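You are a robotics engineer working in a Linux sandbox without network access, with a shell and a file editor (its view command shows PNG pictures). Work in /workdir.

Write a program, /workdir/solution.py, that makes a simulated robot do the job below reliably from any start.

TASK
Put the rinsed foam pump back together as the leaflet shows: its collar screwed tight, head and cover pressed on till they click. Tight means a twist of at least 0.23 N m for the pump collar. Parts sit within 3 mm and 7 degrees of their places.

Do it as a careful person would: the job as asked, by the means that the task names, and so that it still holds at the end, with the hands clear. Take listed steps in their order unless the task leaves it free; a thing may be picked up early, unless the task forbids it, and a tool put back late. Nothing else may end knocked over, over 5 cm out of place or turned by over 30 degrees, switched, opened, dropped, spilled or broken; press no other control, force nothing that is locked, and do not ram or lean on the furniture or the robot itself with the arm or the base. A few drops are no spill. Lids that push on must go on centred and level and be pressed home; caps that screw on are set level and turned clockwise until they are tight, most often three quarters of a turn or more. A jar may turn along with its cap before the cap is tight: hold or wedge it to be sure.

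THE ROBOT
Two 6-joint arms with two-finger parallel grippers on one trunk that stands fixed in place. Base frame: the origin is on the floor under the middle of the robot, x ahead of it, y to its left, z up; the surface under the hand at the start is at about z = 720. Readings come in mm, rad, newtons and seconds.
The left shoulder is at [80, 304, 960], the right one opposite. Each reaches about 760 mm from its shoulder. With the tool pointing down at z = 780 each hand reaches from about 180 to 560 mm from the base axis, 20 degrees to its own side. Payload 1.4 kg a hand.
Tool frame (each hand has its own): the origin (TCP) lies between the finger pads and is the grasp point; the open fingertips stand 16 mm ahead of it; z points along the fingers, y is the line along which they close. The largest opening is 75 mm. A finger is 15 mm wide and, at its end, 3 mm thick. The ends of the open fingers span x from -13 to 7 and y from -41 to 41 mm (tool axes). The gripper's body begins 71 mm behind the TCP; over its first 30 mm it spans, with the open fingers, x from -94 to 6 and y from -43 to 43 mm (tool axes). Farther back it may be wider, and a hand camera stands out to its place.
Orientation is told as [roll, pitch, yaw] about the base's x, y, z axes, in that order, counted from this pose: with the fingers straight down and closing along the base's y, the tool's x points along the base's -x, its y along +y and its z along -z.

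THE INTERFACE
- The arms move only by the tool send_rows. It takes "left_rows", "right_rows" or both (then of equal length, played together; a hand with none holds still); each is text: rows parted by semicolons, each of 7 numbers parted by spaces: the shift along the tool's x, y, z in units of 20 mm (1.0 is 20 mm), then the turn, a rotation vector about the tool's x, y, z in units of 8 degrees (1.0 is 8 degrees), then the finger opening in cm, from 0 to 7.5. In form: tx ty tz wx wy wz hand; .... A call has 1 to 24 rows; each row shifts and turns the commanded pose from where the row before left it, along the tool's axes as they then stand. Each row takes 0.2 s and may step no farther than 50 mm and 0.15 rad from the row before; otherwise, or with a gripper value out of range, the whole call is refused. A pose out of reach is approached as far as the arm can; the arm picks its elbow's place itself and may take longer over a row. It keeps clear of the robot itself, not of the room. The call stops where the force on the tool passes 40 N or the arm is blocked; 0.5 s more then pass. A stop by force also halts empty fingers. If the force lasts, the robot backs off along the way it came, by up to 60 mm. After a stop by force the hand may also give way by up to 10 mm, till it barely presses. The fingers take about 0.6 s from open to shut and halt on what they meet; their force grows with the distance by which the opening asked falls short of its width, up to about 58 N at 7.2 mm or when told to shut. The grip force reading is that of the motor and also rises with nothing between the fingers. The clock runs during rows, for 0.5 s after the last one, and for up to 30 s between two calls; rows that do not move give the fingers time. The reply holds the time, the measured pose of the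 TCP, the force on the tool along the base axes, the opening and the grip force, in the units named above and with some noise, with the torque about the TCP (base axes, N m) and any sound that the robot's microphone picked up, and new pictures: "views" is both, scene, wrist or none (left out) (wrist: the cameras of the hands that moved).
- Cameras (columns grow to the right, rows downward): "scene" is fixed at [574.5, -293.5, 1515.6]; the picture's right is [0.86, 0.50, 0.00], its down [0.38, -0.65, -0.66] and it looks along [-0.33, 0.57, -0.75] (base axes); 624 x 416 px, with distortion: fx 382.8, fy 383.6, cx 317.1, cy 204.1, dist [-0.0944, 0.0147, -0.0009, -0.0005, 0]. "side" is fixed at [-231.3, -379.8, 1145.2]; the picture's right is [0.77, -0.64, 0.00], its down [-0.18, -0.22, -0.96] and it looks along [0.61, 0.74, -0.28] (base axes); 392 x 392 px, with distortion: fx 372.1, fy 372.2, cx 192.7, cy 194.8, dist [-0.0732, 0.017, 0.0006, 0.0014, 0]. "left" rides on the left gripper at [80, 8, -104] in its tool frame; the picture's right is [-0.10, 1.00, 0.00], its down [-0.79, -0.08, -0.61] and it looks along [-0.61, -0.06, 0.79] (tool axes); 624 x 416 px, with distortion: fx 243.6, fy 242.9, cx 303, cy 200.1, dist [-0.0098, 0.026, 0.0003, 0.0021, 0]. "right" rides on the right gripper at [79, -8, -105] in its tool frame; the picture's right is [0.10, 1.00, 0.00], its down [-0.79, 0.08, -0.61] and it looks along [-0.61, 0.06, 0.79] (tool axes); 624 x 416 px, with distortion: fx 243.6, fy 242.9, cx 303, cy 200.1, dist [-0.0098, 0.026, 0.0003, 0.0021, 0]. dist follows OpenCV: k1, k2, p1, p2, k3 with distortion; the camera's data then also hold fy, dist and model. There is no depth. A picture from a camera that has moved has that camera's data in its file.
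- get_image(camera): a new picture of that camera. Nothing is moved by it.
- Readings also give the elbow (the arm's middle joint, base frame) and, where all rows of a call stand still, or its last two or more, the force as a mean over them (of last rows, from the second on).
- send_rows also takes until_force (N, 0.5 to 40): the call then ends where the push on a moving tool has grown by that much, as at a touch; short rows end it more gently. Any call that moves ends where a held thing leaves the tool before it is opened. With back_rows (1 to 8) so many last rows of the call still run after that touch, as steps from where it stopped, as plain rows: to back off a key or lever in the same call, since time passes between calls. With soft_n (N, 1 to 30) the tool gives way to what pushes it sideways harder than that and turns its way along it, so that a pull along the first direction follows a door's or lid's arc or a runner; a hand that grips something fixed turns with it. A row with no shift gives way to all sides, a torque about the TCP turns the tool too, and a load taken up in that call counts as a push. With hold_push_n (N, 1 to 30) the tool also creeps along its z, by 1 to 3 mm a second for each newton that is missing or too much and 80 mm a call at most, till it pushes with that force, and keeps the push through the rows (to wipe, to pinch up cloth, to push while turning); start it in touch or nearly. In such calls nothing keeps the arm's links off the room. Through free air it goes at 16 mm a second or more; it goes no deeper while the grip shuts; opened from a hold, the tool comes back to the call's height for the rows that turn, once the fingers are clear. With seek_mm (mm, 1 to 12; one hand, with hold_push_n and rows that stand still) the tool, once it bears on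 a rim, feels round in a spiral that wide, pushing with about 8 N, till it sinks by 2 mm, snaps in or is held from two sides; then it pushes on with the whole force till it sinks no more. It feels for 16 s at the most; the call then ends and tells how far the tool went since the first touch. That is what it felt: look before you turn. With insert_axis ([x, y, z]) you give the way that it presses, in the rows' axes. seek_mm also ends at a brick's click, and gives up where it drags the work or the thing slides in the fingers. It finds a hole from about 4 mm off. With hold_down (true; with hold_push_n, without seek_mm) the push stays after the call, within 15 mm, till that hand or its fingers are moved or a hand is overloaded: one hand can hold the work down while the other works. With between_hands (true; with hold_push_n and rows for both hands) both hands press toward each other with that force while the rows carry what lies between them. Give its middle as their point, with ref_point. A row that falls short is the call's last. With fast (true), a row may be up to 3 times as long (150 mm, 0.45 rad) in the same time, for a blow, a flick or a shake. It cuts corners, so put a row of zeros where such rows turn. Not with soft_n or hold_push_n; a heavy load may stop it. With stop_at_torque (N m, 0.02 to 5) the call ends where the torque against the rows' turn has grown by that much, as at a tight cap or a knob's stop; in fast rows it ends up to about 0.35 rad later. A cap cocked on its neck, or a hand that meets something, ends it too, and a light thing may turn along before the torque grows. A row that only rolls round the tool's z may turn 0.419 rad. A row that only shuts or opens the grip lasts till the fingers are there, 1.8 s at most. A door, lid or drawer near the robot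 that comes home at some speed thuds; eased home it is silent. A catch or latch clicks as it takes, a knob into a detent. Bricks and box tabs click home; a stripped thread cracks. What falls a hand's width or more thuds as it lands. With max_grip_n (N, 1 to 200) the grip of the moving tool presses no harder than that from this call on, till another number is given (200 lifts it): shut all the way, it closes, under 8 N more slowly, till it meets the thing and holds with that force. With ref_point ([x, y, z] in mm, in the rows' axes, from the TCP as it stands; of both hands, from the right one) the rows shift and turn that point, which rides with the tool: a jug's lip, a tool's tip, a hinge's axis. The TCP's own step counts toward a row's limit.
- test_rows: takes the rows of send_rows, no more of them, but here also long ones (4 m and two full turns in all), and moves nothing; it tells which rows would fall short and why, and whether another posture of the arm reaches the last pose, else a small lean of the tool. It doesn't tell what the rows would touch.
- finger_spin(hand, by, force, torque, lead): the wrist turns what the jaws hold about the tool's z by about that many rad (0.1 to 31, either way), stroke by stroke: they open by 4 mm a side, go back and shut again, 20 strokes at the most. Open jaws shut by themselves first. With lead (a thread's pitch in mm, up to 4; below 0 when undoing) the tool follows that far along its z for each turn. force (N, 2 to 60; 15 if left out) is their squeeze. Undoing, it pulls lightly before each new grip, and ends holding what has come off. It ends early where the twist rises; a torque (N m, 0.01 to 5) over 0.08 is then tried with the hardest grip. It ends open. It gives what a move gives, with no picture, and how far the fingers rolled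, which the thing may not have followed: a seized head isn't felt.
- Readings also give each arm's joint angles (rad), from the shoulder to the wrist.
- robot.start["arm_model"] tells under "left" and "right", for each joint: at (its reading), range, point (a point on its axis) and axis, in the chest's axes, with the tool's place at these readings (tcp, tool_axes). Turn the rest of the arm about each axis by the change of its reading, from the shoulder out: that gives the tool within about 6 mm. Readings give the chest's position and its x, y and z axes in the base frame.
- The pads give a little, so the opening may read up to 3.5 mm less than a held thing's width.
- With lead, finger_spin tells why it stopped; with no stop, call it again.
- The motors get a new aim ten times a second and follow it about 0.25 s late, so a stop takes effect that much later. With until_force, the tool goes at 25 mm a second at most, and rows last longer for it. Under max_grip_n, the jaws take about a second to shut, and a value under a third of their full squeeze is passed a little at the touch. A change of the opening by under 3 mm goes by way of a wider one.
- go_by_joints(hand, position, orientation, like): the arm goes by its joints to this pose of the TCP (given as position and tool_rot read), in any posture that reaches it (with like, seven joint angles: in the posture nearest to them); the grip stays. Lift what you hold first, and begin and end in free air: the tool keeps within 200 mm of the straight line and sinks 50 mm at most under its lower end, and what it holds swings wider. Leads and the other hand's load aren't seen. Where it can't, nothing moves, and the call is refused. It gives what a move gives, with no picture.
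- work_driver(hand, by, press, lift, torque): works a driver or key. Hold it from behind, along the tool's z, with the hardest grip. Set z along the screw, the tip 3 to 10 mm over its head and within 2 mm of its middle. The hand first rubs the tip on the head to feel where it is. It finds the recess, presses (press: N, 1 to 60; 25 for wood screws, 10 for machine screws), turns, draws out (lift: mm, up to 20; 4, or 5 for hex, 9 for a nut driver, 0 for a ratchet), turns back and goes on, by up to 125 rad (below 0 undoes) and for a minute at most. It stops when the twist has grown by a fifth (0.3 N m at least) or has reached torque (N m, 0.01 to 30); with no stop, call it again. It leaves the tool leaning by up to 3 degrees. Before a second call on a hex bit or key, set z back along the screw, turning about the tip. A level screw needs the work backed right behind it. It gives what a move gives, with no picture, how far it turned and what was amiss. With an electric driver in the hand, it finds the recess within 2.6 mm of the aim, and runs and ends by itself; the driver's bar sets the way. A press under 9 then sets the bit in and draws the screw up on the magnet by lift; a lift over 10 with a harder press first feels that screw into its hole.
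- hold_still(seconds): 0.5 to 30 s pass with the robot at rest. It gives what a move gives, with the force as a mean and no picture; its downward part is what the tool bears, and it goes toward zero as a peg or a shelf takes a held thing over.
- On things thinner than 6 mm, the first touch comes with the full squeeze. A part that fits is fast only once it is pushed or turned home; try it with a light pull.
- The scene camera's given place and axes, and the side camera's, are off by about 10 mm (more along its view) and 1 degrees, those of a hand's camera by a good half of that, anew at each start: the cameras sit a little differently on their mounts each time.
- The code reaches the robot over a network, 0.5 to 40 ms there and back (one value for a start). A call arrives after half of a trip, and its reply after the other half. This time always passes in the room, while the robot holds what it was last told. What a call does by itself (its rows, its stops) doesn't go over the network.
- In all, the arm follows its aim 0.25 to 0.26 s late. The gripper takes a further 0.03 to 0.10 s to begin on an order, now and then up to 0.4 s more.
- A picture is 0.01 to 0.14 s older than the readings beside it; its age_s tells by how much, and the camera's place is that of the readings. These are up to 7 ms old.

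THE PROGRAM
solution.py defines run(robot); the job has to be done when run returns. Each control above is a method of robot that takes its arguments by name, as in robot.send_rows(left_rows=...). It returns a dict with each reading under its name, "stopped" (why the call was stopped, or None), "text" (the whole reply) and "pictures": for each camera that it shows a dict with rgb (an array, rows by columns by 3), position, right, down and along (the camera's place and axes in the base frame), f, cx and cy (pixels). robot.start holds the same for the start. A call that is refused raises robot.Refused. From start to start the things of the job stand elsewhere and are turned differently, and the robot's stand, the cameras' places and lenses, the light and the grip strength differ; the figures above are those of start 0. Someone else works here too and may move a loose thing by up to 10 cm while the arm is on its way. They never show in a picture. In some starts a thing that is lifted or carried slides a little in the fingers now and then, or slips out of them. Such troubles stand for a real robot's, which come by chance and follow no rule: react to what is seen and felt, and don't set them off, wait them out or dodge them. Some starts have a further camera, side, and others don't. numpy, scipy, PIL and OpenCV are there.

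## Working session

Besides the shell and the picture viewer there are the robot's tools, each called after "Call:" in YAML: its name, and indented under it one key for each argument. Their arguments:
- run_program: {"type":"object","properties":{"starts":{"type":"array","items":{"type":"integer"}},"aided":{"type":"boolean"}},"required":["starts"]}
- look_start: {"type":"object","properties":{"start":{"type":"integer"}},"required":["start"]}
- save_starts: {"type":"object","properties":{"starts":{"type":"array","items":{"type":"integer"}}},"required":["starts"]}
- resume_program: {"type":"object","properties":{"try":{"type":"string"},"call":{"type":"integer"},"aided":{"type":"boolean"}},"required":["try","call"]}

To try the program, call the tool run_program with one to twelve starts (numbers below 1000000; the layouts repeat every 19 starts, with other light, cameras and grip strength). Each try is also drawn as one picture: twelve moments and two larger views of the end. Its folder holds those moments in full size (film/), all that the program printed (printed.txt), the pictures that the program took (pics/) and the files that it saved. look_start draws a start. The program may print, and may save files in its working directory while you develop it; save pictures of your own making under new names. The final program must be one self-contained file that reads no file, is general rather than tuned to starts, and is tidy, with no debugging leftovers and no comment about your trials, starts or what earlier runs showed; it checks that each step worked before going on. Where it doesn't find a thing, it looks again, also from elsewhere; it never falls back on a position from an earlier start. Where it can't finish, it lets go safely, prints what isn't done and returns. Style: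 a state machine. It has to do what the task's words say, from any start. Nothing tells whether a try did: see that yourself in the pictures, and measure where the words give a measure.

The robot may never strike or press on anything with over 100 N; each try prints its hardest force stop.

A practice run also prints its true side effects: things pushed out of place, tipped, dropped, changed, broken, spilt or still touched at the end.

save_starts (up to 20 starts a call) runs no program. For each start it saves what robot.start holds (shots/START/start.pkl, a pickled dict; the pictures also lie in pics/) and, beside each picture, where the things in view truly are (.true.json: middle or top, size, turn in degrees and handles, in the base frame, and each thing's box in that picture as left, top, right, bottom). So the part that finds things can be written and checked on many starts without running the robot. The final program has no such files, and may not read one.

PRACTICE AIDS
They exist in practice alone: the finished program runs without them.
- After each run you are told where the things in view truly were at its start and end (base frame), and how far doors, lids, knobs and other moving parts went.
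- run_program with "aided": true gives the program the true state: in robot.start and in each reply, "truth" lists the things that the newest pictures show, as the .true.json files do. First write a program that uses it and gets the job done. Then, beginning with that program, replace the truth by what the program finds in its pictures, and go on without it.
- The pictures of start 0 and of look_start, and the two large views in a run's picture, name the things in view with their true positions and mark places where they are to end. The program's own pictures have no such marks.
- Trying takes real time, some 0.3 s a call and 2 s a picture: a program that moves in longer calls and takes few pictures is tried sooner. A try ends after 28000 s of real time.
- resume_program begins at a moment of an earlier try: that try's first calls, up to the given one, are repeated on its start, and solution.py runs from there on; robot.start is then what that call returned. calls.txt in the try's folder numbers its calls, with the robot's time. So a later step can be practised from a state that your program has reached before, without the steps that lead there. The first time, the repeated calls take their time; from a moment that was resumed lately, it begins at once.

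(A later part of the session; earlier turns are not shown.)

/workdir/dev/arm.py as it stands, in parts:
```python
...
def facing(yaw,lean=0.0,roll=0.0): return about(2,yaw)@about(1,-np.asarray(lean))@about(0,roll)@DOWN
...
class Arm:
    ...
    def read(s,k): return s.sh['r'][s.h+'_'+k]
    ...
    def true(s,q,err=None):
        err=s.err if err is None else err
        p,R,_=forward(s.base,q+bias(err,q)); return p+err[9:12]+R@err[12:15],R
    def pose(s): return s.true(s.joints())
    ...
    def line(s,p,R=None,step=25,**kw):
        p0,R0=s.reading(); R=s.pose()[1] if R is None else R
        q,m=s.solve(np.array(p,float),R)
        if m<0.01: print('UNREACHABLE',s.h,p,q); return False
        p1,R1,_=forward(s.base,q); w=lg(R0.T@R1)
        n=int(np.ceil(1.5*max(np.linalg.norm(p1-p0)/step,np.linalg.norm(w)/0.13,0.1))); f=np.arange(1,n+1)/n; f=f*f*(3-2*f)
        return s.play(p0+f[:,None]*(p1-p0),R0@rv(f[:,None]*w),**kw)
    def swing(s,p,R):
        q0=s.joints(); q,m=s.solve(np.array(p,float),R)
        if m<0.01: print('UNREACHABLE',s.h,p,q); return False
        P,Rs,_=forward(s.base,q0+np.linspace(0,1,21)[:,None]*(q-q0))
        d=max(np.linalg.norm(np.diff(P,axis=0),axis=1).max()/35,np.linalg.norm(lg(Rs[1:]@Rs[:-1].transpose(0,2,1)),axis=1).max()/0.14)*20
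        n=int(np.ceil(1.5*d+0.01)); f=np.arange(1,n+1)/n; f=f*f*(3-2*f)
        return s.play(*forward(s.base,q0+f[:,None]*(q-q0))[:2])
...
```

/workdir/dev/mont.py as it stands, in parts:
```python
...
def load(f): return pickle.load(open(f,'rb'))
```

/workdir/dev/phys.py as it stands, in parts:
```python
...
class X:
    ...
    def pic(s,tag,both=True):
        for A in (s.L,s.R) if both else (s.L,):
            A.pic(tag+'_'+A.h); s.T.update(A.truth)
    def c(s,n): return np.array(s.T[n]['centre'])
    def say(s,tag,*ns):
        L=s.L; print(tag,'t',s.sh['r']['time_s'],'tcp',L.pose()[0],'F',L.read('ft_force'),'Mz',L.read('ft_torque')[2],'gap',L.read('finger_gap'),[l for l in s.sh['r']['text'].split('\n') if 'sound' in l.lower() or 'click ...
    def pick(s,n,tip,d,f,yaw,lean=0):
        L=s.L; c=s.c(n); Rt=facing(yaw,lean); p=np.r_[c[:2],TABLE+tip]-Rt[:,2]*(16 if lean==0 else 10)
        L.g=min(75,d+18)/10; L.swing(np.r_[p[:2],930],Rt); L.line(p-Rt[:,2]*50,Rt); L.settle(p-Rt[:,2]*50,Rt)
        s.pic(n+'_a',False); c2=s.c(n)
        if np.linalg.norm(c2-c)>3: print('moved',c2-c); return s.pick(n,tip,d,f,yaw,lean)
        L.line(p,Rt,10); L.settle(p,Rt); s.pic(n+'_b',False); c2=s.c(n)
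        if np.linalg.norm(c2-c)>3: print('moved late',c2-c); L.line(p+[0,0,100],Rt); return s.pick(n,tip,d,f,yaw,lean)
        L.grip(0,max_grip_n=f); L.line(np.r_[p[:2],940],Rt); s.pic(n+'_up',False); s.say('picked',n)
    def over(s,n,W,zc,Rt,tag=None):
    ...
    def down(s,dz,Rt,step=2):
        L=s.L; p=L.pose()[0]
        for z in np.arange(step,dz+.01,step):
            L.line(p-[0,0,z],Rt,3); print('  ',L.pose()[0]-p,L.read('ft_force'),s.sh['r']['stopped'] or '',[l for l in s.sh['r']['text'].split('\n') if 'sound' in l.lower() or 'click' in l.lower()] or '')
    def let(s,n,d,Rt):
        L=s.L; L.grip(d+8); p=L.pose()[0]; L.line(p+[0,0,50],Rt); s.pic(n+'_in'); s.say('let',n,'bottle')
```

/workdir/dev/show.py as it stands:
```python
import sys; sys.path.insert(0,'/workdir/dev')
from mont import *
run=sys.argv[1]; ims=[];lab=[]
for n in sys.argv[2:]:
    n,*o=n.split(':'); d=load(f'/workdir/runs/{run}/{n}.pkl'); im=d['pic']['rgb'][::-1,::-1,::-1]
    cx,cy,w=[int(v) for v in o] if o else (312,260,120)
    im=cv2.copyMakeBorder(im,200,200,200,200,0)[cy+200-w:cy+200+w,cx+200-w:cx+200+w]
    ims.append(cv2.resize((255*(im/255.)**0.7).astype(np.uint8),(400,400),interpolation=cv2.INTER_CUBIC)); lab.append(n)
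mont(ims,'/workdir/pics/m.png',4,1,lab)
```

View /workdir/start0/pics/000_scene.png

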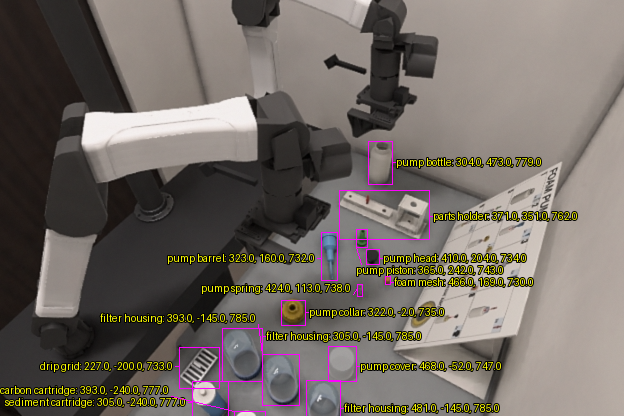

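```bash
cd /workdir; cat dev/errs.py dev/errfit2.py dev/mont.py; ls shots/13/pics; python3 -c "
import json
d=json.load(open('shots/13/pics/000_scene.true.json'))
for t in d['things']: print(t)
print([k for k in d])
"; tail -5 runs/015_start13/calls.txt | cut -c1-200
```

```text
import sys; sys.path.insert(0,'/workdir/dev')
from vis import *; from mont import *; from base import rot,Kin,J
from scipy.optimize import least_squares
np.set_printoptions(suppress=True,linewidth=200,precision=2)
V,M,NOM=load('/workdir/dev/fing.pkl')
def gmask(L,c,Rc,sg,gap):
    m=np.zeros((416,624),np.uint8); side=np.r_[-np.ones(7),np.ones(7)]
    W=(V+side[:,None]*[0,gap/2,0])*[1,sg,1]
    uv=L.pixels((W-c)@Rc)
    for u in (uv[:7],uv[7:]): cv2.fillConvexPoly(m,cv2.convexHull(u.astype(np.int32)),1)
    B=np.array([[6,-65,-58],[6,65,-58],[6,65,-95],[6,-65,-95]]); cv2.fillConvexPoly(m,L.pixels((B-c)@Rc).astype(np.int32),1)
    return cv2.dilate(m,np.ones((7,7),np.uint8)).astype(np.float32)
def blobs(v):
    r,g,b=[v.rgb[...,i] for i in range(3)]; s=r+g+b+30
    ms=dict(piston=(g-np.maximum(r,b))/s>0.07,collar=((g-b)/s>0.15)&(g>0.66*r),mesh=((r-b)/s>0.2)&(g<0.62*r)&((g-b)/s>0.06),pin=((r-g)/s>0.14)&((g-b)/s<0.04),barrel=((b-r)/s>0.13)&((g-r)/s>0.08))
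    out={}
    for k,m in ms.items():
        n,lab,st,ce=cv2.connectedComponentsWithStats((m&(v.mask<.5)).astype(np.uint8)); out[k]=[(ce[i],st[i,4]) for i in range(1,n) if st[i,4]>10]
    return out
def truth(s):
    import json,glob
    th={}
    for f in glob.glob(f'/workdir/shots/{s}/pics/*.true.json'):
        for t in json.load(open(f))['things']: th[t['name'].split()[-1]]=t
    T={}
    for k,t in th.items():
        y,ti=np.radians([t['yaw'],t['tilt']]); a=np.array([np.sin(y)*np.sin(ti),-np.cos(y)*np.sin(ti),np.cos(ti)])
        T[k]=(np.array(t['centre'])-a*t['size'][2]/2,a)
    return T
def mkview(d,s,h):
    c,Rc=NOM[h]; m=M[(s,h)]; c=c+m[:3]; Rc=Rc@rv(m[3:]/100); r=d['r']; R=rot(r[h+'_tool_rot']); p=np.array(r[h+'_position'])
    return View(d['pic'],p+R@c,R@Rc,gmask(Lens(d['pic']),c,Rc,1 if h=='left' else -1,r[h+'_finger_gap'])),p,R,c,Rc
if __name__=='__main__':
  out=[]; ims=[]
  for s in (0,13):
    T=truth(s)
    for h,N in (('left',36),('right',14)):
      for k in range(N):
        d=load(f'/workdir/runs/005_start{s}/{h}{k:02d}.pkl'); v,p,R,c,Rc=mkview(d,s,h)
        B=blobs(v); P=[]
        for n in B:
            X=T[n][0]+T[n][1]*SOL[n].h*dict(barrel=.72,pin=.7).get(n,.5)
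            if (X-v.c)@v.R[:,2]<50 or (n=="barrel" and s==0): continue
            u=v.px(X); cand=[b for b in B[n] if np.linalg.norm(b[0]-u)<35]
            if cand and v.free(u[None])[0]: P.append((X,max(cand,key=lambda b:b[1])[0]))
        if len(P)<2: continue
        c0,R0=v.c.copy(),v.R.copy()
        def setp(x): v.c=c0+x[:3]; v.R=rv(x[3:]/100)@R0
        def res(x): setp(x); return np.r_[np.concatenate([v.px(X)-u for X,u in P]),x[:3]/3,x[3:]/4]
        x=least_squares(res,np.zeros(6),loss='soft_l1').x; setp(x)
        for reach in (5,3,2,1.5,1.5):
            ms=[(n,measure(v,SOL[n],T[n][0],frame(T[n][1]),reach,reach<2)) for n in SOL if not(n=="barrel" and s==0)]; ms=[(n,m) for n,m in ms if m]
            def res(x): setp(x); return np.r_[np.concatenate([((v.px(T[n][0]+m[0]@frame(T[n][1]).T)-m[2])*m[1]).sum(1)*np.sqrt(m[3]) for n,m in ms]),x[:3]/30,x[3:]/30]
            sol=least_squares(res,x,loss='cauchy',f_scale=0.3*reach); x=sol.x; setp(x)
        Rt=v.R@Rc.T; pt=v.c-Rt@c; cov=np.linalg.inv(sol.jac.T@sol.jac)
        out.append(dict(s=s,h=h,k=k,q=np.array(d['r'][h+'_joint angles'])[J],p=p,R=R,pt=pt,Rt=Rt,n=len(ms),cov=cov,c=v.c.copy(),Rv=v.R.copy(),pic={a:b for a,b in d['pic'].items() if a!='rgb'}))
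        if k<12: print(s,h,k,len(ms),out[-1]['q'],'dp',pt-p,'dR tool',np.degrees(lg(R.T@Rt)),'sd',np.sqrt(np.diag(cov))[3:].max().round(2),np.median(np.abs(sol.fun)).round(2))
        if k in(1,3) and h=='left': ims.append(draw(v,[(SOL[n],*T[n]) for n in SOL],1.5))
  pickle.dump(out,open('/workdir/dev/errs.pkl','wb')); mont(ims,'/workdir/pics/m.png',2)
import sys; sys.path.insert(0,'/workdir/dev')
from errs import *; import arm
D=load('/workdir/dev/errs.pkl'); E={}
for s in (0,13):
  for h in ('left','right'):
    A=arm.Arm(None,h,{}); ds=[d for d in D if d['s']==s and d['h']==h]
    c,Rc=NOM[h]; m=M[(s,h)]; c=c+m[:3]; Rc=Rc@rv(m[3:]/100)
    Q=np.array([arm.inverse(A.base,d['p'],d['R'])[0] for d in ds]); sg=A.side
    print('ik check',np.abs(Q*[-sg,1,1,1,sg,sg]+[0,0,np.pi/2,np.pi/2,np.pi/2,0]-[d['q'] for d in ds]).max(0)*1000)
    Li=np.array([np.linalg.inv(np.linalg.cholesky(d['cov']*0.3+np.diag([.3,.3,.3,.01,.01,.01]))) for d in ds])
    def res(x):
        p,R=A.true(Q,x); e=np.c_[p+R@c-[d['c'] for d in ds],lg(R@Rc@np.array([d['Rv'].T for d in ds]))*100]
        return np.r_[(Li@e[...,None]).ravel(),x/([4]*6+[2]*3+[10]*3+[1]*3)]
    so=least_squares(res,np.zeros(15),loss='cauchy'); E[s,h]=so.x; print(s,h,so.cost,so.x)
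pickle.dump(E,open('/workdir/dev/E.pkl','wb'))
import pickle,cv2,numpy as np,sys
def mont(ims,out,cols=3,s=1,labels=None):
    ims=[np.ascontiguousarray(i) for i in ims]
    ims=[cv2.resize(i,None,fx=s,fy=s,interpolation=cv2.INTER_CUBIC) for i in ims]
    H=max(i.shape[0] for i in ims);W=max(i.shape[1] for i in ims)
    ims=[cv2.copyMakeBorder(i,0,H-i.shape[0],0,W-i.shape[1],cv2.BORDER_CONSTANT) for i in ims]
    if labels:
        for i,l in zip(ims,labels): cv2.putText(i,str(l),(4,16),0,0.5,(0,255,255),1)
    while len(ims)%cols: ims.append(np.zeros_like(ims[0]))
    cv2.imwrite(out,np.vstack([np.hstack(ims[j:j+cols]) for j in range(0,len(ims),cols)]))
def load(f): return pickle.load(open(f,'rb'))
000_left.json
000_left.png
000_left.true.json
000_right.json
000_right.png
000_right.true.json
000_scene.json
000_scene.png
000_scene.true.json
000_side.json
000_side.png
000_side.true.json
{'name': 'pump bottle', 'centre': [230.0, 228.0, 779.0], 'size': [58.0, 58.0, 118.0], 'yaw': 161.0, 'tilt': 0, 'foot_top_z': [720.0, 838.0], 'box': [296, 200, 323, 237]}
{'name': 'pump barrel', 'centre': [400.0, 55.0, 732.0], 'size': [38.0, 38.0, 114.0], 'yaw': -56.0, 'tilt': 80, 'foot_top_z': [699.0, 765.0], 'box': [293, 313, 357, 336]}
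{'name': 'pump spring', 'centre': [331.0, 457.0, 738.0], 'size': [10.0, 10.0, 36.0], 'yaw': 136.0, 'tilt': 0, 'foot_top_z': [720.0, 756.0], 'box': [400, 175, 407, 188]}
{'name': 'valve pin', 'centre': [272.0, 333.0, 748.0], 'size': [10.0, 10.0, 46.0], 'yaw': -86.0, 'tilt': 0, 'foot_top_z': [725.0, 771.0], 'box': [351, 192, 355, 203]}
{'name': 'pump piston', 'centre': [331.0, 152.0, 743.0], 'size': [27.0, 27.0, 47.0], 'yaw': 58.0, 'tilt': 0, 'foot_top_z': [720.0, 767.0], 'box': [320, 261, 333, 281]}
{'name': 'foam mesh', 'centre': [339.0, 267.0, 730.0], 'size': [12.0, 12.0, 20.0], 'yaw': -160.0, 'tilt': 0, 'foot_top_z': [720.0, 740.0], 'box': [359, 233, 365, 241]}
{'name': 'pump collar', 'centre': [270.0, 16.0, 735.0], 'size': [51.0, 51.0, 30.0], 'yaw': 43.0, 'tilt': 0, 'foot_top_z': [720.0, 750.0], 'box': [245, 292, 272, 321]}
{'name': 'pump head', 'centre': [218.0, 119.0, 734.0], 'size': [31.0, 36.0, 29.0], 'yaw': 162.0, 'tilt': 0, 'foot_top_z': [720.0, 749.0], 'box': [267, 246, 281, 263]}
{'name': 'pump cover', 'centre': [453.0, 211.0, 747.0], 'size': [52.0, 52.0, 54.0], 'yaw': -68.0, 'tilt': 0, 'foot_top_z': [720.0, 774.0], 'box': [381, 262, 411, 299]}
{'name': 'parts holder', 'centre': [317.0, 336.0, 762.0], 'size': [60.0, 230.0, 84.0], 'yaw': -86.0, 'tilt': 0, 'foot_top_z': [720.0, 804.0], 'box': [323, 185, 423, 247]}
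{'name': 'filter housing', 'centre': [305.0, -145.0, 785.0], 'size': [58.0, 58.0, 130.0], 'yaw': -90.0, 'tilt': 0, 'foot_top_z': [720.0, 850.0], 'box': [178, 345, 229, 404]}
{'name': 'filter housing', 'centre': [393.0, -145.0, 785.0], 'size': [58.0, 58.0, 130.0], 'yaw': -90.0, 'tilt': 0, 'foot_top_z': [720.0, 850.0], 'box': [220, 379, 268, 429]}
{'name': 'filter housing', 'centre': [481.0, -145.0, 785.0], 'size': [58.0, 58.0, 130.0], 'yaw': -90.0, 'tilt': 0, 'foot_top_z': [720.0, 850.0], 'box': [270, 419, 305, 429]}
{'name': 'sediment cartridge', 'centre': [305.0, -240.0, 777.0], 'size': [37.0, 37.0, 115.0], 'yaw': -90.0, 'tilt': 0, 'foot_top_z': [720.0, 835.0], 'box': [138, 401, 181, 427]}
{'name': 'drip grid', 'centre': [227.0, -200.0, 733.0], 'size': [70.0, 41.0, 26.0], 'yaw': -90.0, 'tilt': 0, 'foot_top_z': [720.0, 746.0], 'box': [132, 358, 182, 404]}
{'name': 'carbon cartridge', 'centre': [393.0, -240.0, 777.0], 'size': [37.0, 37.0, 115.0], 'yaw': -90.0, 'tilt': 0, 'foot_top_z': [720.0, 835.0]}
['time_s', 'things']
397 376.6 s send_rows
398 377.5 s send_rows
399 379.0 s send_rows
400 379.0 s get_image
401 379.0 s get_image
```

```bash
cd /workdir; cat > solution.py <<'EOF'
import sys; sys.path.insert(0,'/workdir/dev')
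from phys import *
import json,glob
def run(robot):
    x=X(robot); L,R=x.L,x.R; L.g=6.6
    for f in glob.glob('/workdir/shots/13/pics/*.true.json'):
        for t in json.load(open(f))['things']: x.T.setdefault(t['name'].split()[-1],t)
    x.pic('t0'); W=x.c('piston'); x.say('begin','piston','collar','bottle')
    Rt=facing(0.2)
    x.pick('mesh',11,12,25,0.2); L.line(np.r_[W[:2],930],Rt); x.over('mesh',W,881,Rt,'mesh_over'); x.down(14,Rt,2); x.pic('mesh_down'); x.say('down','mesh','piston'); x.let('mesh',12,Rt); x.say('mesh','piston')
    x.pick('head',14,36,40,0.2); L.line(np.r_[W[:2],940],Rt); x.over('head',W,897,Rt,'head_over')
    p=L.pose()[0]
    for z in np.arange(2,40.1,2):
        L.line(p-[0,0,z],Rt,3); x.pic('tmp',False); t=x.sh['r']['text']
        print('  ',L.pose()[0]-p,L.read('ft_force'),x.c('head'),x.T['head']['tilt'],x.c('piston'),x.sh['r']['stopped'] or '',[l for l in t.split('\n') if 'ound' in l or 'click' in l] or '')
        if 'click' in t or x.sh['r']['stopped']: print(t, list(x.sh['r'])); break
    x.pic('head_down'); L.line(p-[0,0,10],Rt,3); x.let('head',36,Rt); x.say('head','piston','mesh')
EOF
```

```text
(no output)
```

Call:
resume_program:
  try: "015_start13"
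  call: 399
  aided: true

```text
start 13: the program crashed; ended at 435 s after 71 calls; force stops 0; side effects: none; picture: runs/016_start13/film.png
truly, at the start (base frame, mm): pump bottle middle [230.0, 228.0, 779.0], turned 161.0 degrees; pump barrel middle [400.0, 55.0, 732.0], turned -56.0 degrees; pump spring middle [331.0, 457.0, 738.0], turned 136.0 degrees; valve pin middle [272.0, 333.0, 748.0], turned -86.0 degrees; pump piston middle [331.0, 152.0, 743.0], turned 58.0 degrees; foam mesh middle [339.0, 267.0, 730.0], turned -160.0 degrees; pump collar middle [270.0, 16.0, 735.0], turned 43.0 degrees; pump head middle [218.0, 119.0, 734.0], turned 162.0 degrees; pump cover middle [453.0, 211.0, 747.0], turned -68.0 degrees; parts holder middle [317.0, 336.0, 762.0], turned -86.0 degrees; filter housing middle [305.0, -145.0, 785.0], turned -90.0 degrees; filter housing middle [393.0, -145.0, 785.0], turned -90.0 degrees; filter housing middle [481.0, -145.0, 785.0], turned -90.0 degrees; sediment cartridge middle [305.0, -240.0, 777.0], turned -90.0 degrees; drip grid middle [227.0, -200.0, 733.0], turned -90.0 degrees; carbon cartridge middle [393.0, -240.0, 777.0], turned -90.0 degrees
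truly, at the end (base frame, mm): pump bottle middle [241.0, 225.0, 779.0], turned 149.0 degrees; pump piston middle [241.0, 225.0, 844.0], turned 27.0 degrees; foam mesh middle [241.0, 225.0, 868.0], turned -159.0 degrees; pump collar middle [241.0, 225.0, 845.0], turned 170.0 degrees; pump head middle [218.0, 119.0, 734.0], turned 162.0 degrees; pump cover middle [453.0, 211.0, 747.0], turned -68.0 degrees; filter housing middle [305.0, -145.0, 785.0], turned -90.0 degrees; parts holder middle [317.0, 337.0, 762.0], turned -85.0 degrees; filter housing middle [393.0, -145.0, 785.0], turned -90.0 degrees; drip grid middle [227.0, -200.0, 733.0], turned -90.0 degrees; filter housing middle [481.0, -145.0, 785.0], turned -90.0 degrees; sediment cartridge middle [305.0, -240.0, 777.0], turned -90.0 degrees; carbon cartridge middle [393.0, -240.0, 777.0], turned -90.0 degrees; ceramic cartridge middle [481.0, -240.0, 777.0], turned -90.0 degrees; leaflet middle [637.0, 213.0, 853.0], turned -89.0 degrees
arm can: row 3 (row 3: the arm would meet the other arm; short by 10.0 mm and 0.0 rad)']
!! left None ['left hand out of reach, approached as far as the arm can: row 1 (row 1: the arm would meet the other arm; short by 5.0 mm and 0.0 rad)']
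!! left None ['left hand out of reach, approached as far as the arm can: row 1 (row 1: the arm would meet the other arm; short by 6.0 mm and 0.0 rad)']
!! left None ['left hand out of reach, approached as far as the arm can: row 1 (row 1: the arm would meet the other arm; short by 6.0 mm and 0.0 rad)']
!! left None ['left hand out of reach, approached as far as the arm can: row 1 (row 1: the arm would meet the other arm; short by 6.0 mm and 0.0 rad)']
!! left None ['left hand out of reach, approached as far as the arm can: row 1 (row 1: the arm would meet the other arm; short by 6.0 mm and 0.0 rad)']
!! left None ['left hand out of reach, approached as far as the arm can: row 3 (row 3: the arm would meet the other arm; short by 4.0 mm and 0.0 rad)']
!! left None ['left hand out of reach, approached as far as the arm can: row 1 (row 1: the arm would meet the other arm; short by 4.0 mm and 0.0 rad)']
!! left None ['left hand out of reach, approached as far as the arm can: row 1 (row 1: the arm would meet the other arm; short by 4.0 mm and 0.0 rad)']
!! left None ['left hand out of reach, approached as far as the arm can: row 1 (row 1: the arm would meet the other arm; short by 5.0 mm and 0.0 rad)']
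!! left None ['left hand out of reach, approached as far as the arm can: row 1 (row 1: the arm would meet the other arm; short by 5.0 mm and 0.0 rad)']
!! left None ['left hand out of reach, approached as far as the arm can: row 1 (row 1: the arm would meet the other arm; short by 4.0 mm and 0.0 rad)']
picked t 433.0 tcp [217.08 120.48 936.8 ] F [-2.2, 0.9, -1.9] Mz 0.03 gap 0.0 [] None [('head', [218.0, 119.0, 734.0], 0, 162.0)]
Traceback (most recent call last):
  File "solution.py", line 11, in run
    x.pick('head',14,36,40,0.2); L.line(np.r_[W[:2],940],Rt); x.over('head',W,897,Rt,'head_over')
                                                              ~~~~~~^^^^^^^^^^^^^^^^^^^^^^^^^^^^^
  File "/workdir/dev/phys.py", line 31, in over
    assert np.abs(e).max()<90
           ^^^^^^^^^^^^^^^^^^
AssertionError
```

```bash
cd /workdir; grep -v '^!!' runs/016_start13/printed.txt | cut -c1-260 | head -30; grep -c . runs/016_start13/calls.txt; grep -n get_image runs/016_start13/calls.txt | tail -14
```

```text
begin t 379.0 tcp [240.23 224.4  917.89] F [0.6, -0.7, -2.1] Mz -0.03 gap 65.6 [] None [('piston', [241.0, 225.0, 844.0], 0, 28.0), ('collar', [241.0, 225.0, 845.0], 0, 170.0), ('bottle', [241.0, 225.0, 779.0], 0, 149.0)]
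picked t 398.1 tcp [339.03 267.02 937.69] F [1.0, -0.5, -1.8] Mz -0.02 gap 11.4 [] None [('mesh', [340.0, 267.0, 922.0], 1, -159.0)]
over t 409.7 tcp [240.5  225.87 895.68] F [0.9, -0.5, -1.1] Mz 0.01 gap 11.4 [] None [('mesh', [241.0, 225.0, 881.0], 1, -159.0)]
   [ 0.79 -0.2  -0.07] [-0.3, -0.6, -0.1]  
   [ 1.58 -0.8  -3.64] [-0.9, 1.2, 0.4]  
   [ 0.21  0.62 -6.61] [2.2, -0.4, -0.1]  
   [ 0.11  0.21 -7.5 ] [-2.5, 0.6, -0.5]  
   [ 0.24  0.3  -9.52] [2.3, -0.8, 2.5]  
   [-0.14 -0.92 -9.83] [1.6, 0.6, 3.8]  
   [ -0.58  -0.61 -10.07] [2.1, 0.2, 7.6]  
down t 416.2 tcp [239.91 225.27 885.62] F [2.1, 0.2, 7.6] Mz -0.01 gap 11.4 [] None [('mesh', [241.0, 225.0, 871.0], 1, -159.0), ('piston', [241.0, 225.0, 844.0], 0, 28.0)]
let t 418.8 tcp [237.47 226.8  925.25] F [1.9, -1.1, 0.1] Mz -0.05 gap 20.0 [] None [('mesh', [241.0, 225.0, 868.0], 0, -159.0), ('bottle', [241.0, 225.0, 779.0], 0, 149.0)]
mesh t 418.8 tcp [237.47 226.8  925.25] F [1.9, -1.1, 0.1] Mz -0.05 gap 20.0 [] None [('piston', [241.0, 225.0, 844.0], 0, 27.0)]
picked t 433.0 tcp [217.08 120.48 936.8 ] F [-2.2, 0.9, -1.9] Mz 0.03 gap 0.0 [] None [('head', [218.0, 119.0, 734.0], 0, 162.0)]
Traceback (most recent call last):
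  File "solution.py", line 11, in run
    x.pick('head',14,36,40,0.2); L.line(np.r_[W[:2],940],Rt); x.over('head',W,897,Rt,'head_over')
                                                              ~~~~~~^^^^^^^^^^^^^^^^^^^^^^^^^^^^^
  File "/workdir/dev/phys.py", line 31, in over
    assert np.abs(e).max()<90
           ^^^^^^^^^^^^^^^^^^
AssertionError
470
419:419 398.1 s get_image
421:421 400.0 s get_image
428:428 405.4 s get_image
435:435 409.7 s get_image
436:436 409.7 s get_image
437:437 409.8 s get_image
445:445 416.2 s get_image
446:446 416.3 s get_image
449:449 418.8 s get_image
450:450 418.8 s get_image
458:458 425.1 s get_image
465:465 429.8 s get_image
468:468 433.1 s get_image
470:470 435.0 s get_image
```

```bash
cd /workdir; cat > solution.py <<'EOF'
import sys; sys.path.insert(0,'/workdir/dev')
from phys import *
import json,glob
def run(robot):
    x=X(robot); L,R=x.L,x.R; L.g=2
    for f in glob.glob('/workdir/shots/13/pics/*.true.json'):
        for t in json.load(open(f))['things']: x.T.setdefault(t['name'].split()[-1],t)
    x.pic('t0'); W=x.c('piston'); x.say('begin','piston','collar','bottle')
    Rt=facing(0.2); R.swing([260,-200,980],facing(0.8,0.3))
    def press(n,zs):
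        p=L.pose()[0]
        for z in zs:
            L.line(p-[0,0,z],Rt,3); x.pic('tmp',False); t=x.sh['r']['text']
            print('  ',z,L.pose()[0]-p,L.read('ft_force'),x.c(n),x.T[n]['tilt'],x.c('piston')[2],x.sh['r']['stopped'] or '',[l for l in t.split('\n') if 'ound' in l or 'click' in l] or '')
            if 'click' in t or x.sh['r']['stopped']: print(t, list(x.sh['r'])); break
    x.pick('head',14,36,40,0.2); L.line(np.r_[W[:2],940],Rt); R.swing([270,40,930],facing(1.6,1.0)); x.over('head',W,897,Rt,'head_over')
    press('head',np.arange(2,60.1,2))
    x.pic('head_down'); L.line(L.pose()[0],Rt,3); x.let('head',36,Rt); x.say('head','piston','mesh')
    x.pick('cover',25,52,40,0.2); L.line(np.r_[W[:2],960],Rt); x.over('cover',W,925,Rt,'cover_over')
    press('cover',np.r_[5:36:5,38:90:2])
    x.pic('cover_down'); L.line(L.pose()[0],Rt,3); x.let('cover',56,Rt); x.say('cover','head','piston','mesh')
EOF
```

```text
(no output)
```

Call:
resume_program:
  try: "016_start13"
  call: 448
  aided: true

```text
start 13: the program ran to its end; ended at 535 s after 167 calls; force stops 2, the hardest at 42 N; side effects: none; picture: runs/017_start13/film.png
truly, at the start (base frame, mm): pump bottle middle [230.0, 228.0, 779.0], turned 161.0 degrees; pump barrel middle [400.0, 55.0, 732.0], turned -56.0 degrees; pump spring middle [331.0, 457.0, 738.0], turned 136.0 degrees; valve pin middle [272.0, 333.0, 748.0], turned -86.0 degrees; pump piston middle [331.0, 152.0, 743.0], turned 58.0 degrees; foam mesh middle [339.0, 267.0, 730.0], turned -160.0 degrees; pump collar middle [270.0, 16.0, 735.0], turned 43.0 degrees; pump head middle [218.0, 119.0, 734.0], turned 162.0 degrees; pump cover middle [453.0, 211.0, 747.0], turned -68.0 degrees; parts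 holder middle [317.0, 336.0, 762.0], turned -86.0 degrees; filter housing middle [305.0, -145.0, 785.0], turned -90.0 degrees; filter housing middle [393.0, -145.0, 785.0], turned -90.0 degrees; filter housing middle [481.0, -145.0, 785.0], turned -90.0 degrees; sediment cartridge middle [305.0, -240.0, 777.0], turned -90.0 degrees; drip grid middle [227.0, -200.0, 733.0], turned -90.0 degrees; carbon cartridge middle [393.0, -240.0, 777.0], turned -90.0 degrees
truly, at the end (base frame, mm): pump bottle middle [221.0, 231.0, 779.0], turned 151.0 degrees; foam mesh middle [224.0, 231.0, 870.0], turned -165.0 degrees; pump collar middle [221.0, 231.0, 845.0], turned 170.0 degrees; pump head middle [226.0, 233.0, 876.0], turned 156.0 degrees; pump cover middle [233.0, 230.0, 875.0], turned -69.0 degrees; parts holder middle [317.0, 337.0, 762.0], turned -85.0 degrees; filter housing middle [305.0, -145.0, 785.0], turned -90.0 degrees; filter housing middle [393.0, -145.0, 785.0], turned -90.0 degrees; filter housing middle [481.0, -145.0, 785.0], turned -90.0 degrees; drip grid middle [227.0, -200.0, 733.0], turned -90.0 degrees; sediment cartridge middle [305.0, -240.0, 777.0], turned -90.0 degrees; carbon cartridge middle [393.0, -240.0, 777.0], turned -90.0 degrees; ceramic cartridge middle [481.0, -240.0, 777.0], turned -90.0 degrees; leaflet middle [637.0, 213.0, 853.0], turned -89.0 degrees
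[246. 227. 873.] 19 846.0  
   62 [  2.09   1.92 -62.23] [-0.1, 2.4, 31.5] [246. 227. 873.] 19 846.0  
   64 [  1.88   1.82 -62.5 ] [3.0, 3.6, 33.6] [246. 227. 873.] 19 846.0  
   66 [  2.1    1.3  -62.83] [1.1, 5.1, 36.6] [246. 227. 873.] 19 846.0  
!! left stopped in row 2 (left hand): the force on the tool passed its limit at 42 N (the readings are from after the stop); the commanded pose is now the measured one []
   68 [ -1.92   5.57 -57.6 ] [-1.3, 0.5, 5.8] [239. 231. 874.] 21 846.0 stopped in row 2 (left hand): the force on the tool passed its limit at 42 N (the readings are from after the stop); the commanded pose is now the measured one 
time_s: 532.0
left_position: [237.1, 229.9, 877.3]
left_tool_rot: [0.025, 0.033, 0.205]
left_ft_force: [-1.3, 0.5, 5.8]
left_ft_torque: [0.11, -0.05, -0.04]
left_finger_gap: 49.8
left_gripper_force: 32.8
left_joint angles: [0.276, -0.037, 0.0, 2.29, 0.929, 1.578, 0.48]
left_elbow: [67.7, 294.7, 1223.7]
right_position: [267.0, 42.5, 939.1]
right_tool_rot: [0.1, -1.021, 1.522]
right_ft_force: [-0.9, -0.5, -0.7]
right_ft_torque: [0.01, -0.02, -0.03]
right_finger_gap: 74.9
right_gripper_force: 0.1
right_joint angles: [0.799, 0.042, 0.0, 2.224, 0.044, 0.881, -0.464]
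right_elbow: [80.7, -277.2, 1227.3]
left joints allow a turn about the tool's z of: [2.793, -1.571]
chest position: [-0.2, 0.1, 960.0]
chest axes: [[1.0, 0.0, 0.0001], [0.0, 1.0, 0.0], [-0.0001, 0.0, 1.0]]
stops so far: 3, the hardest at 44 N
stopped in row 2 (left hand): the force on the tool passed its limit at 42 N (the readings are from after the stop); the commanded pose is now the measured one ['stopped', 'text', 'time_s', 'left_position', 'left_tool_rot', 'left_ft_force', 'left_ft_torque', 'left_finger_gap', 'left_gripper_force', 'left_joint angles', 'left_elbow', 'right_position', 'right_tool_rot', 'right_ft_force', 'right_ft_torque', 'right_finger_gap', 'right_gripper_force', 'right_joint angles', 'right_elbow', "left joints allow a turn about the tool's z of", 'chest position', 'chest axes', 'stops so far', 'stopped in row 2 (left hand)', 'truth', 'pictures']
let t 535.0 tcp [241.27 226.77 921.4 ] F [-0.7, 0.9, 0.2] Mz -0.01 gap 64.4 [] None [('cover', [233.0, 230.0, 875.0], 18, -69.0), ('bottle', [221.0, 231.0, 779.0], 0, 151.0)]
cover t 535.0 tcp [241.27 226.77 921.4 ] F [-0.7, 0.9, 0.2] Mz -0.01 gap 64.4 [] None [('head', [226.0, 233.0, 876.0], 13, 156.0), ('piston', [235.0, 226.0, 846.0], 6, 22.0), ('mesh', [224.0, 231.0, 870.0], 10, -165.0)]
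```

```bash
cd /workdir; grep -E '^(  |over|let|head|picked|!!)' runs/017_start13/printed.txt | cut -c1-200 | head -52; python3 dev/show.py 017_start13 head_b_left head_over_left head_over_right:312:230:90 head_down_right:312:230:90 head_in_right:312:230:90 cover_b_left cover_over_right:312:230:110 cover_down_right:312:230:110
```

```text
!! left None ["left hand out of reach, approached as far as the arm can: row 1 (row 1: the arm would meet the robot's body; short by 6.0 mm and 0.017 rad)"]
!! left None ["left hand out of reach, approached as far as the arm can: row 1 (row 1: the arm would meet the robot's body; short by 5.0 mm and 0.017 rad)"]
!! left None ["left hand out of reach, approached as far as the arm can: row 1 (row 1: the arm would meet the robot's body; short by 5.0 mm and 0.017 rad)"]
!! left None ["left hand out of reach, approached as far as the arm can: row 1 (row 1: the arm would meet the robot's body; short by 6.0 mm and 0.017 rad)"]
!! left None ["left hand out of reach, approached as far as the arm can: row 1 (row 1: the arm would meet the robot's body; short by 6.0 mm and 0.017 rad)"]
picked t 438.2 tcp [217.85 119.9  936.86] F [0.2, -0.3, -0.6] Mz -0.02 gap 34.3 [] None [('head', [216.0, 119.0, 917.0], 1, 161.0)]
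over t 455.5 tcp [243.2  227.13 914.99] F [-0.6, -0.1, -1.2] Mz 0.05 gap 34.3 [] None [('head', [241.0, 226.0, 897.0], 0, 161.0)]
   2.0 [ 0.88 -0.91 -0.16] [0.3, 0.5, 0.7] [242. 226. 896.] 0 844.0  
   4.0 [-0.  -0.8 -3.7] [0.8, 0.8, 0.5] [241. 225. 893.] 1 844.0  
   6.0 [ 0.31 -0.2  -7.38] [0.6, -0.2, 1.1] [241. 226. 889.] 0 844.0  
   8.0 [-0.48  0.31 -7.9 ] [0.3, 0.4, 1.0] [241. 226. 889.] 0 844.0  
   10.0 [ -0.37  -0.   -10.  ] [-0.1, -0.1, 0.6] [241. 226. 887.] 0 844.0  
   12.0 [  0.16   0.48 -11.79] [-0.4, -0.5, -0.1] [241. 226. 885.] 1 844.0  
   14.0 [  1.05   0.6  -13.97] [1.8, -1.5, 0.7] [242. 226. 882.] 0 844.0  
   16.0 [  0.16  -0.43 -15.06] [-0.8, 1.3, 0.7] [242. 226. 882.] 0 844.0  
   18.0 [  0.16  -0.02 -16.85] [1.2, -0.4, 2.7] [242. 226. 880.] 0 844.0  
   20.0 [  0.36  -0.22 -18.36] [0.1, 0.9, 3.1] [242. 226. 878.] 0 844.0  
   22.0 [  0.15   0.59 -19.75] [1.9, -0.5, 5.2] [242. 226. 877.] 0 844.0  
   24.0 [  0.17   0.1  -21.98] [0.4, 1.1, 7.0] [242. 226. 875.] 0 844.0  
   26.0 [  0.28  -0.31 -23.19] [1.9, 0.9, 11.4] [242. 226. 874.] 0 844.0  
   28.0 [  0.28  -0.33 -23.36] [0.4, 1.4, 14.8] [242. 226. 874.] 0 844.0  
   30.0 [  0.47  -0.01 -23.46] [0.5, 0.9, 21.7] [242. 226. 874.] 0 844.0  
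   32.0 [ -2.05  -0.04 -26.77] [0.7, 3.3, 28.5] [242. 226. 874.] 0 844.0  
   34.0 [ -1.87   0.11 -27.38] [0.8, 3.5, 31.7] [242. 226. 874.] 0 844.0  
!! left stopped in row 5 (left hand): the force on the tool passed its limit at 40 N (the readings are from after the stop); the commanded pose is now the measured one []
   36.0 [ -4.54   0.29 -24.66] [0.2, -0.1, 0.8] [237. 227. 875.] 2 845.0 stopped in row 5 (left hand): the force on the tool passed its limit at 40 N (the readings are from after the stop); the comman
let t 478.8 tcp [238.86 228.27 933.61] F [0.1, 0.2, -1.0] Mz 0.0 gap 44.0 [] None [('head', [236.0, 228.0, 874.0], 1, 158.0), ('bottle', [235.0, 226.0, 779.0], 0, 150.0)]
head t 478.8 tcp [238.86 228.27 933.61] F [0.1, 0.2, -1.0] Mz 0.0 gap 44.0 [] None [('piston', [237.0, 225.0, 845.0], 1, 25.0), ('mesh', [234.0, 225.0, 868.0], 0, -162.0)]
picked t 497.9 tcp [453.85 211.25 940.54] F [-2.5, 0.5, -0.6] Mz 0.0 gap 50.0 [] None [('cover', [455.0, 210.0, 927.0], 0, -69.0)]
over t 506.0 tcp [239.68 224.82 936.69] F [1.6, 0.3, -0.1] Mz -0.01 gap 50.0 [] None [('cover', [241.0, 225.0, 925.0], 0, -69.0)]
   5 [-1.45  0.67 -3.92] [-0.3, 0.1, 0.5] [240. 226. 921.] 0 845.0  
   10 [  0.87   0.19 -10.21] [-0.4, -0.1, 0.2] [242. 225. 914.] 0 845.0  
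   15 [ -0.01   0.58 -14.22] [0.7, 0.6, 0.3] [241. 225. 910.] 0 845.0  
   20 [ -0.58   0.78 -20.52] [0.9, 0.0, 1.2] [240. 225. 904.] 0 845.0  
   25 [  1.24  -0.14 -25.5 ] [-2.0, 0.0, 0.6] [242. 224. 899.] 0 845.0  
   30 [ -0.71  -0.99 -29.61] [0.0, 0.7, -0.1] [240. 224. 895.] 0 845.0  
   35 [  0.11  -0.79 -34.81] [0.6, -0.4, 1.3] [241. 224. 890.] 0 845.0  
   38 [ -0.59   0.35 -39.43] [2.1, -0.8, 0.8] [240. 225. 885.] 0 845.0  
   40 [  0.12   0.54 -39.9 ] [-0.3, -1.8, 1.7] [241. 225. 885.] 0 845.0  
   42 [ -0.08   0.24 -41.29] [0.2, 0.5, 0.0] [241. 225. 884.] 0 845.0  
   44 [ -0.06  -0.09 -42.91] [0.8, -0.6, 1.1] [241. 225. 882.] 0 845.0  
   46 [  0.53   0.45 -45.21] [-2.3, -0.7, 2.0] [241. 224. 880.] 0 845.0  
   48 [  0.33   0.25 -45.31] [1.7, 0.1, 6.2] [241. 225. 880.] 0 845.0  
   50 [  0.24   0.04 -45.51] [1.1, -1.0, 9.2] [241. 225. 879.] 0 845.0  
   52 [ -0.35  -0.79 -45.81] [2.5, 0.8, 14.8] [241. 225. 879.] 0 845.0  
   54 [  0.54   0.13 -46.68] [1.6, -0.2, 22.6] [241. 225. 879.] 1 845.0  
   56 [ -0.72   0.1  -50.21] [1.1, 0.0, 28.2] [242. 225. 878.] 4 845.0  
   58 [  0.87   0.72 -53.57] [1.0, 1.1, 31.8] [244. 225. 877.] 8 845.0  
   60 [  2.28   1.71 -61.7 ] [0.6, 3.3, 30.8] [246. 227. 873.] 19 846.0  
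   62 [  2.09   1.92 -62.23] [-0.1, 2.4, 31.5] [246. 227. 873.] 19 846.0  
   64 [  1.88   1.82 -62.5 ] [3.0, 3.6, 33.6] [246. 227. 873.] 19 846.0  
   66 [  2.1    1.3  -62.83] [1.1, 5.1, 36.6] [246. 227. 873.] 19 846.0  
```

View /workdir/pics/m.png

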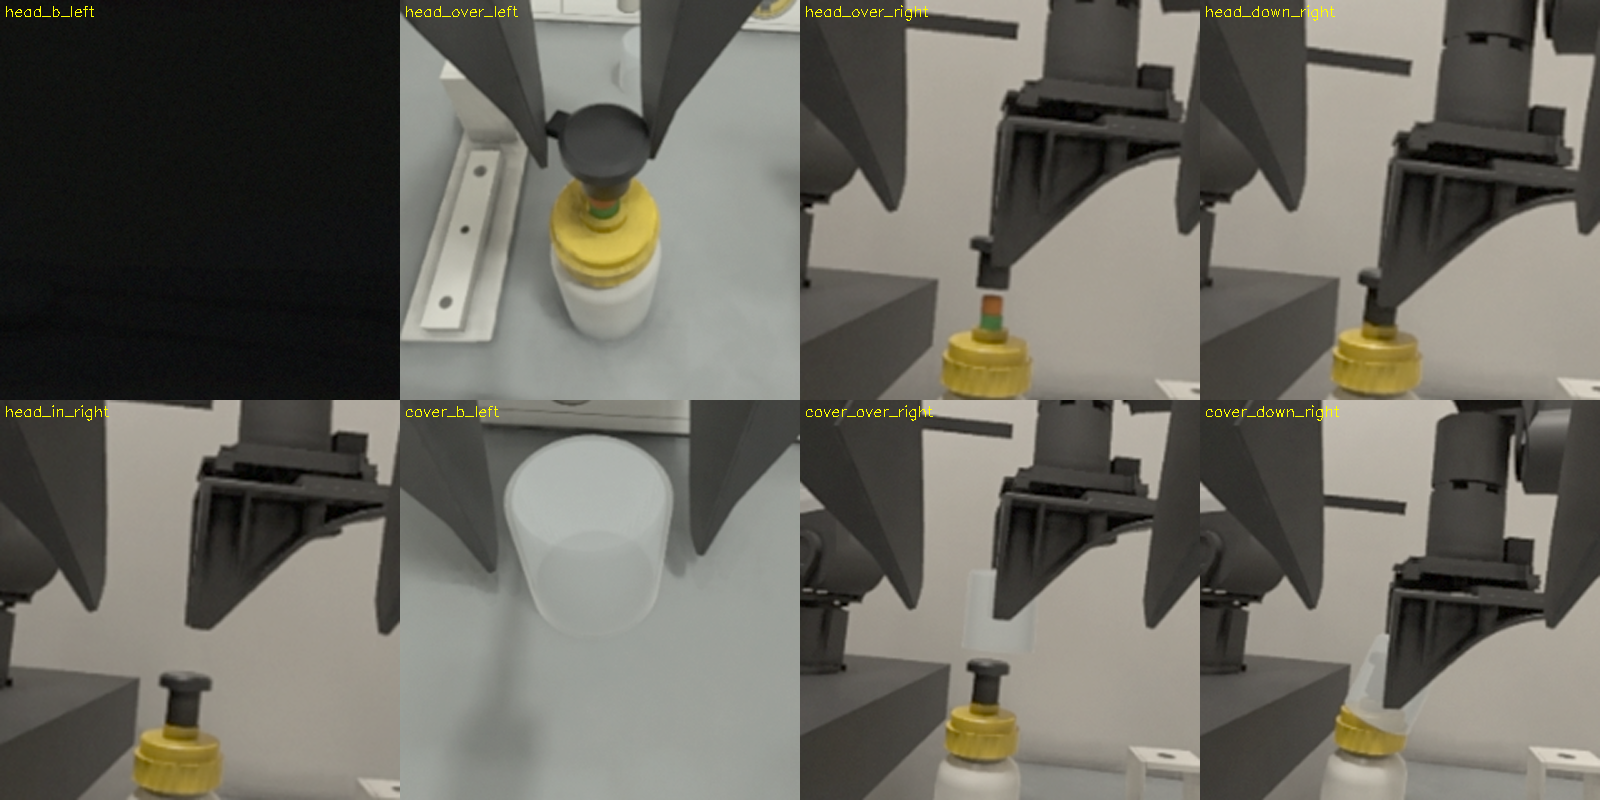

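```bash
cd /workdir; cat > dev/logrobot.py <<'EOF'
import re
STD=re.compile(r'^(time_s|left_|right_|chest|stops so far|left joints|right joints)')
class Log:
    def __init__(s,robot): s.robot=robot; s.start=robot.start; s.Refused=robot.Refused; s.n=0
    def __getattr__(s,k):
        f=getattr(s.robot,k)
        def g(**kw):
            r=f(**kw); s.n+=1
            for l in r['text'].split('\n'):
                if l.strip() and not STD.match(l) and '.png' not in l and not l.startswith('truth'): print('   [%d %s] %s'%(s.n,k,l[:200]))
            return r
        return g
EOF
grep -n get_image runs/017_start13/calls.txt | sed -n '/^4[5-9]/p' | head -20; python3 - <<'EOF'
import pickle
d=pickle.load(open('/workdir/runs/017_start13/head_down_left.pkl','rb')); print(d['r']['text'][-400:])
EOF
grep -il "click" runs/*/printed.txt; ls runs/017_start13 | head -30; tail -3 runs/017_start13/calls.txt
```

```text
46:46 60.3 s get_image
450:450 418.8 s get_image
457:457 427.7 s get_image
464:464 433.5 s get_image
467:467 438.2 s get_image
470:470 443.3 s get_image
477:477 448.3 s get_image
484:484 452.6 s get_image
489:489 455.5 s get_image
490:490 455.5 s get_image
492:492 456.4 s get_image
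494:494 457.6 s get_image
496:496 458.5 s get_image
498:498 459.3 s get_image
464]
right_elbow: [80.7, -277.2, 1227.3]
left joints allow a turn about the tool's z of: [2.793, -1.571]
chest position: [-0.1, 0.1, 960.0]
chest axes: [[1.0, 0.0, 0.0], [0.0, 1.0, 0.0], [0.0, 0.0, 1.0]]
stops so far: 2, the hardest at 44 N
stopped in row 5 (left hand): the force on the tool passed its limit at 40 N (the readings are from after the stop); the commanded pose is now the measured one
calls.txt
cover_a_left.pkl
cover_b_left.pkl
cover_down_left.pkl
cover_down_right.pkl
cover_in_left.pkl
cover_in_right.pkl
cover_over_left.pkl
cover_over_right.pkl
cover_up_left.pkl
film
film.png
head_a_left.pkl
head_b_left.pkl
head_down_left.pkl
head_down_right.pkl
head_in_left.pkl
head_in_right.pkl
head_over_left.pkl
head_over_right.pkl
head_up_left.pkl
pics
printed.txt
solution.py
t0_left.pkl
t0_right.pkl
tmp_left.pkl
613 535.0 s send_rows
614 535.0 s get_image
615 535.1 s get_image
```

```bash
cd /workdir; cat > solution.py <<'EOF'
import sys; sys.path.insert(0,'/workdir/dev')
from phys import *
from logrobot import Log
import json,glob
def run(robot):
    robot=Log(robot); x=X(robot); L,R=x.L,x.R; L.g=0
    x.pic('t0'); W=x.c('piston'); x.say('begin','piston','collar','bottle','head')
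    Rt=facing(0.2)
    def press(n,zs,fmax):
        p=L.pose()[0]
        for z in zs:
            L.line(p-[0,0,z],Rt,3); x.pic('tmp',False); t=x.sh['r']['text']
            print('  ',z,L.pose()[0]-p,L.read('ft_force'),x.c(n),x.T[n]['tilt'],x.c('bottle'),x.c('piston')[2])
            if L.read('ft_force')[2]>fmax: break
    press('head',[5,10,14,16,18,20,22,24,26,28,30,32],18)
    press('head',[-2,-4,-6,-8,-10,-15,-20],50); x.pic('head_pull'); print(x.T['head'])
EOF
```

```text
(no output)
```

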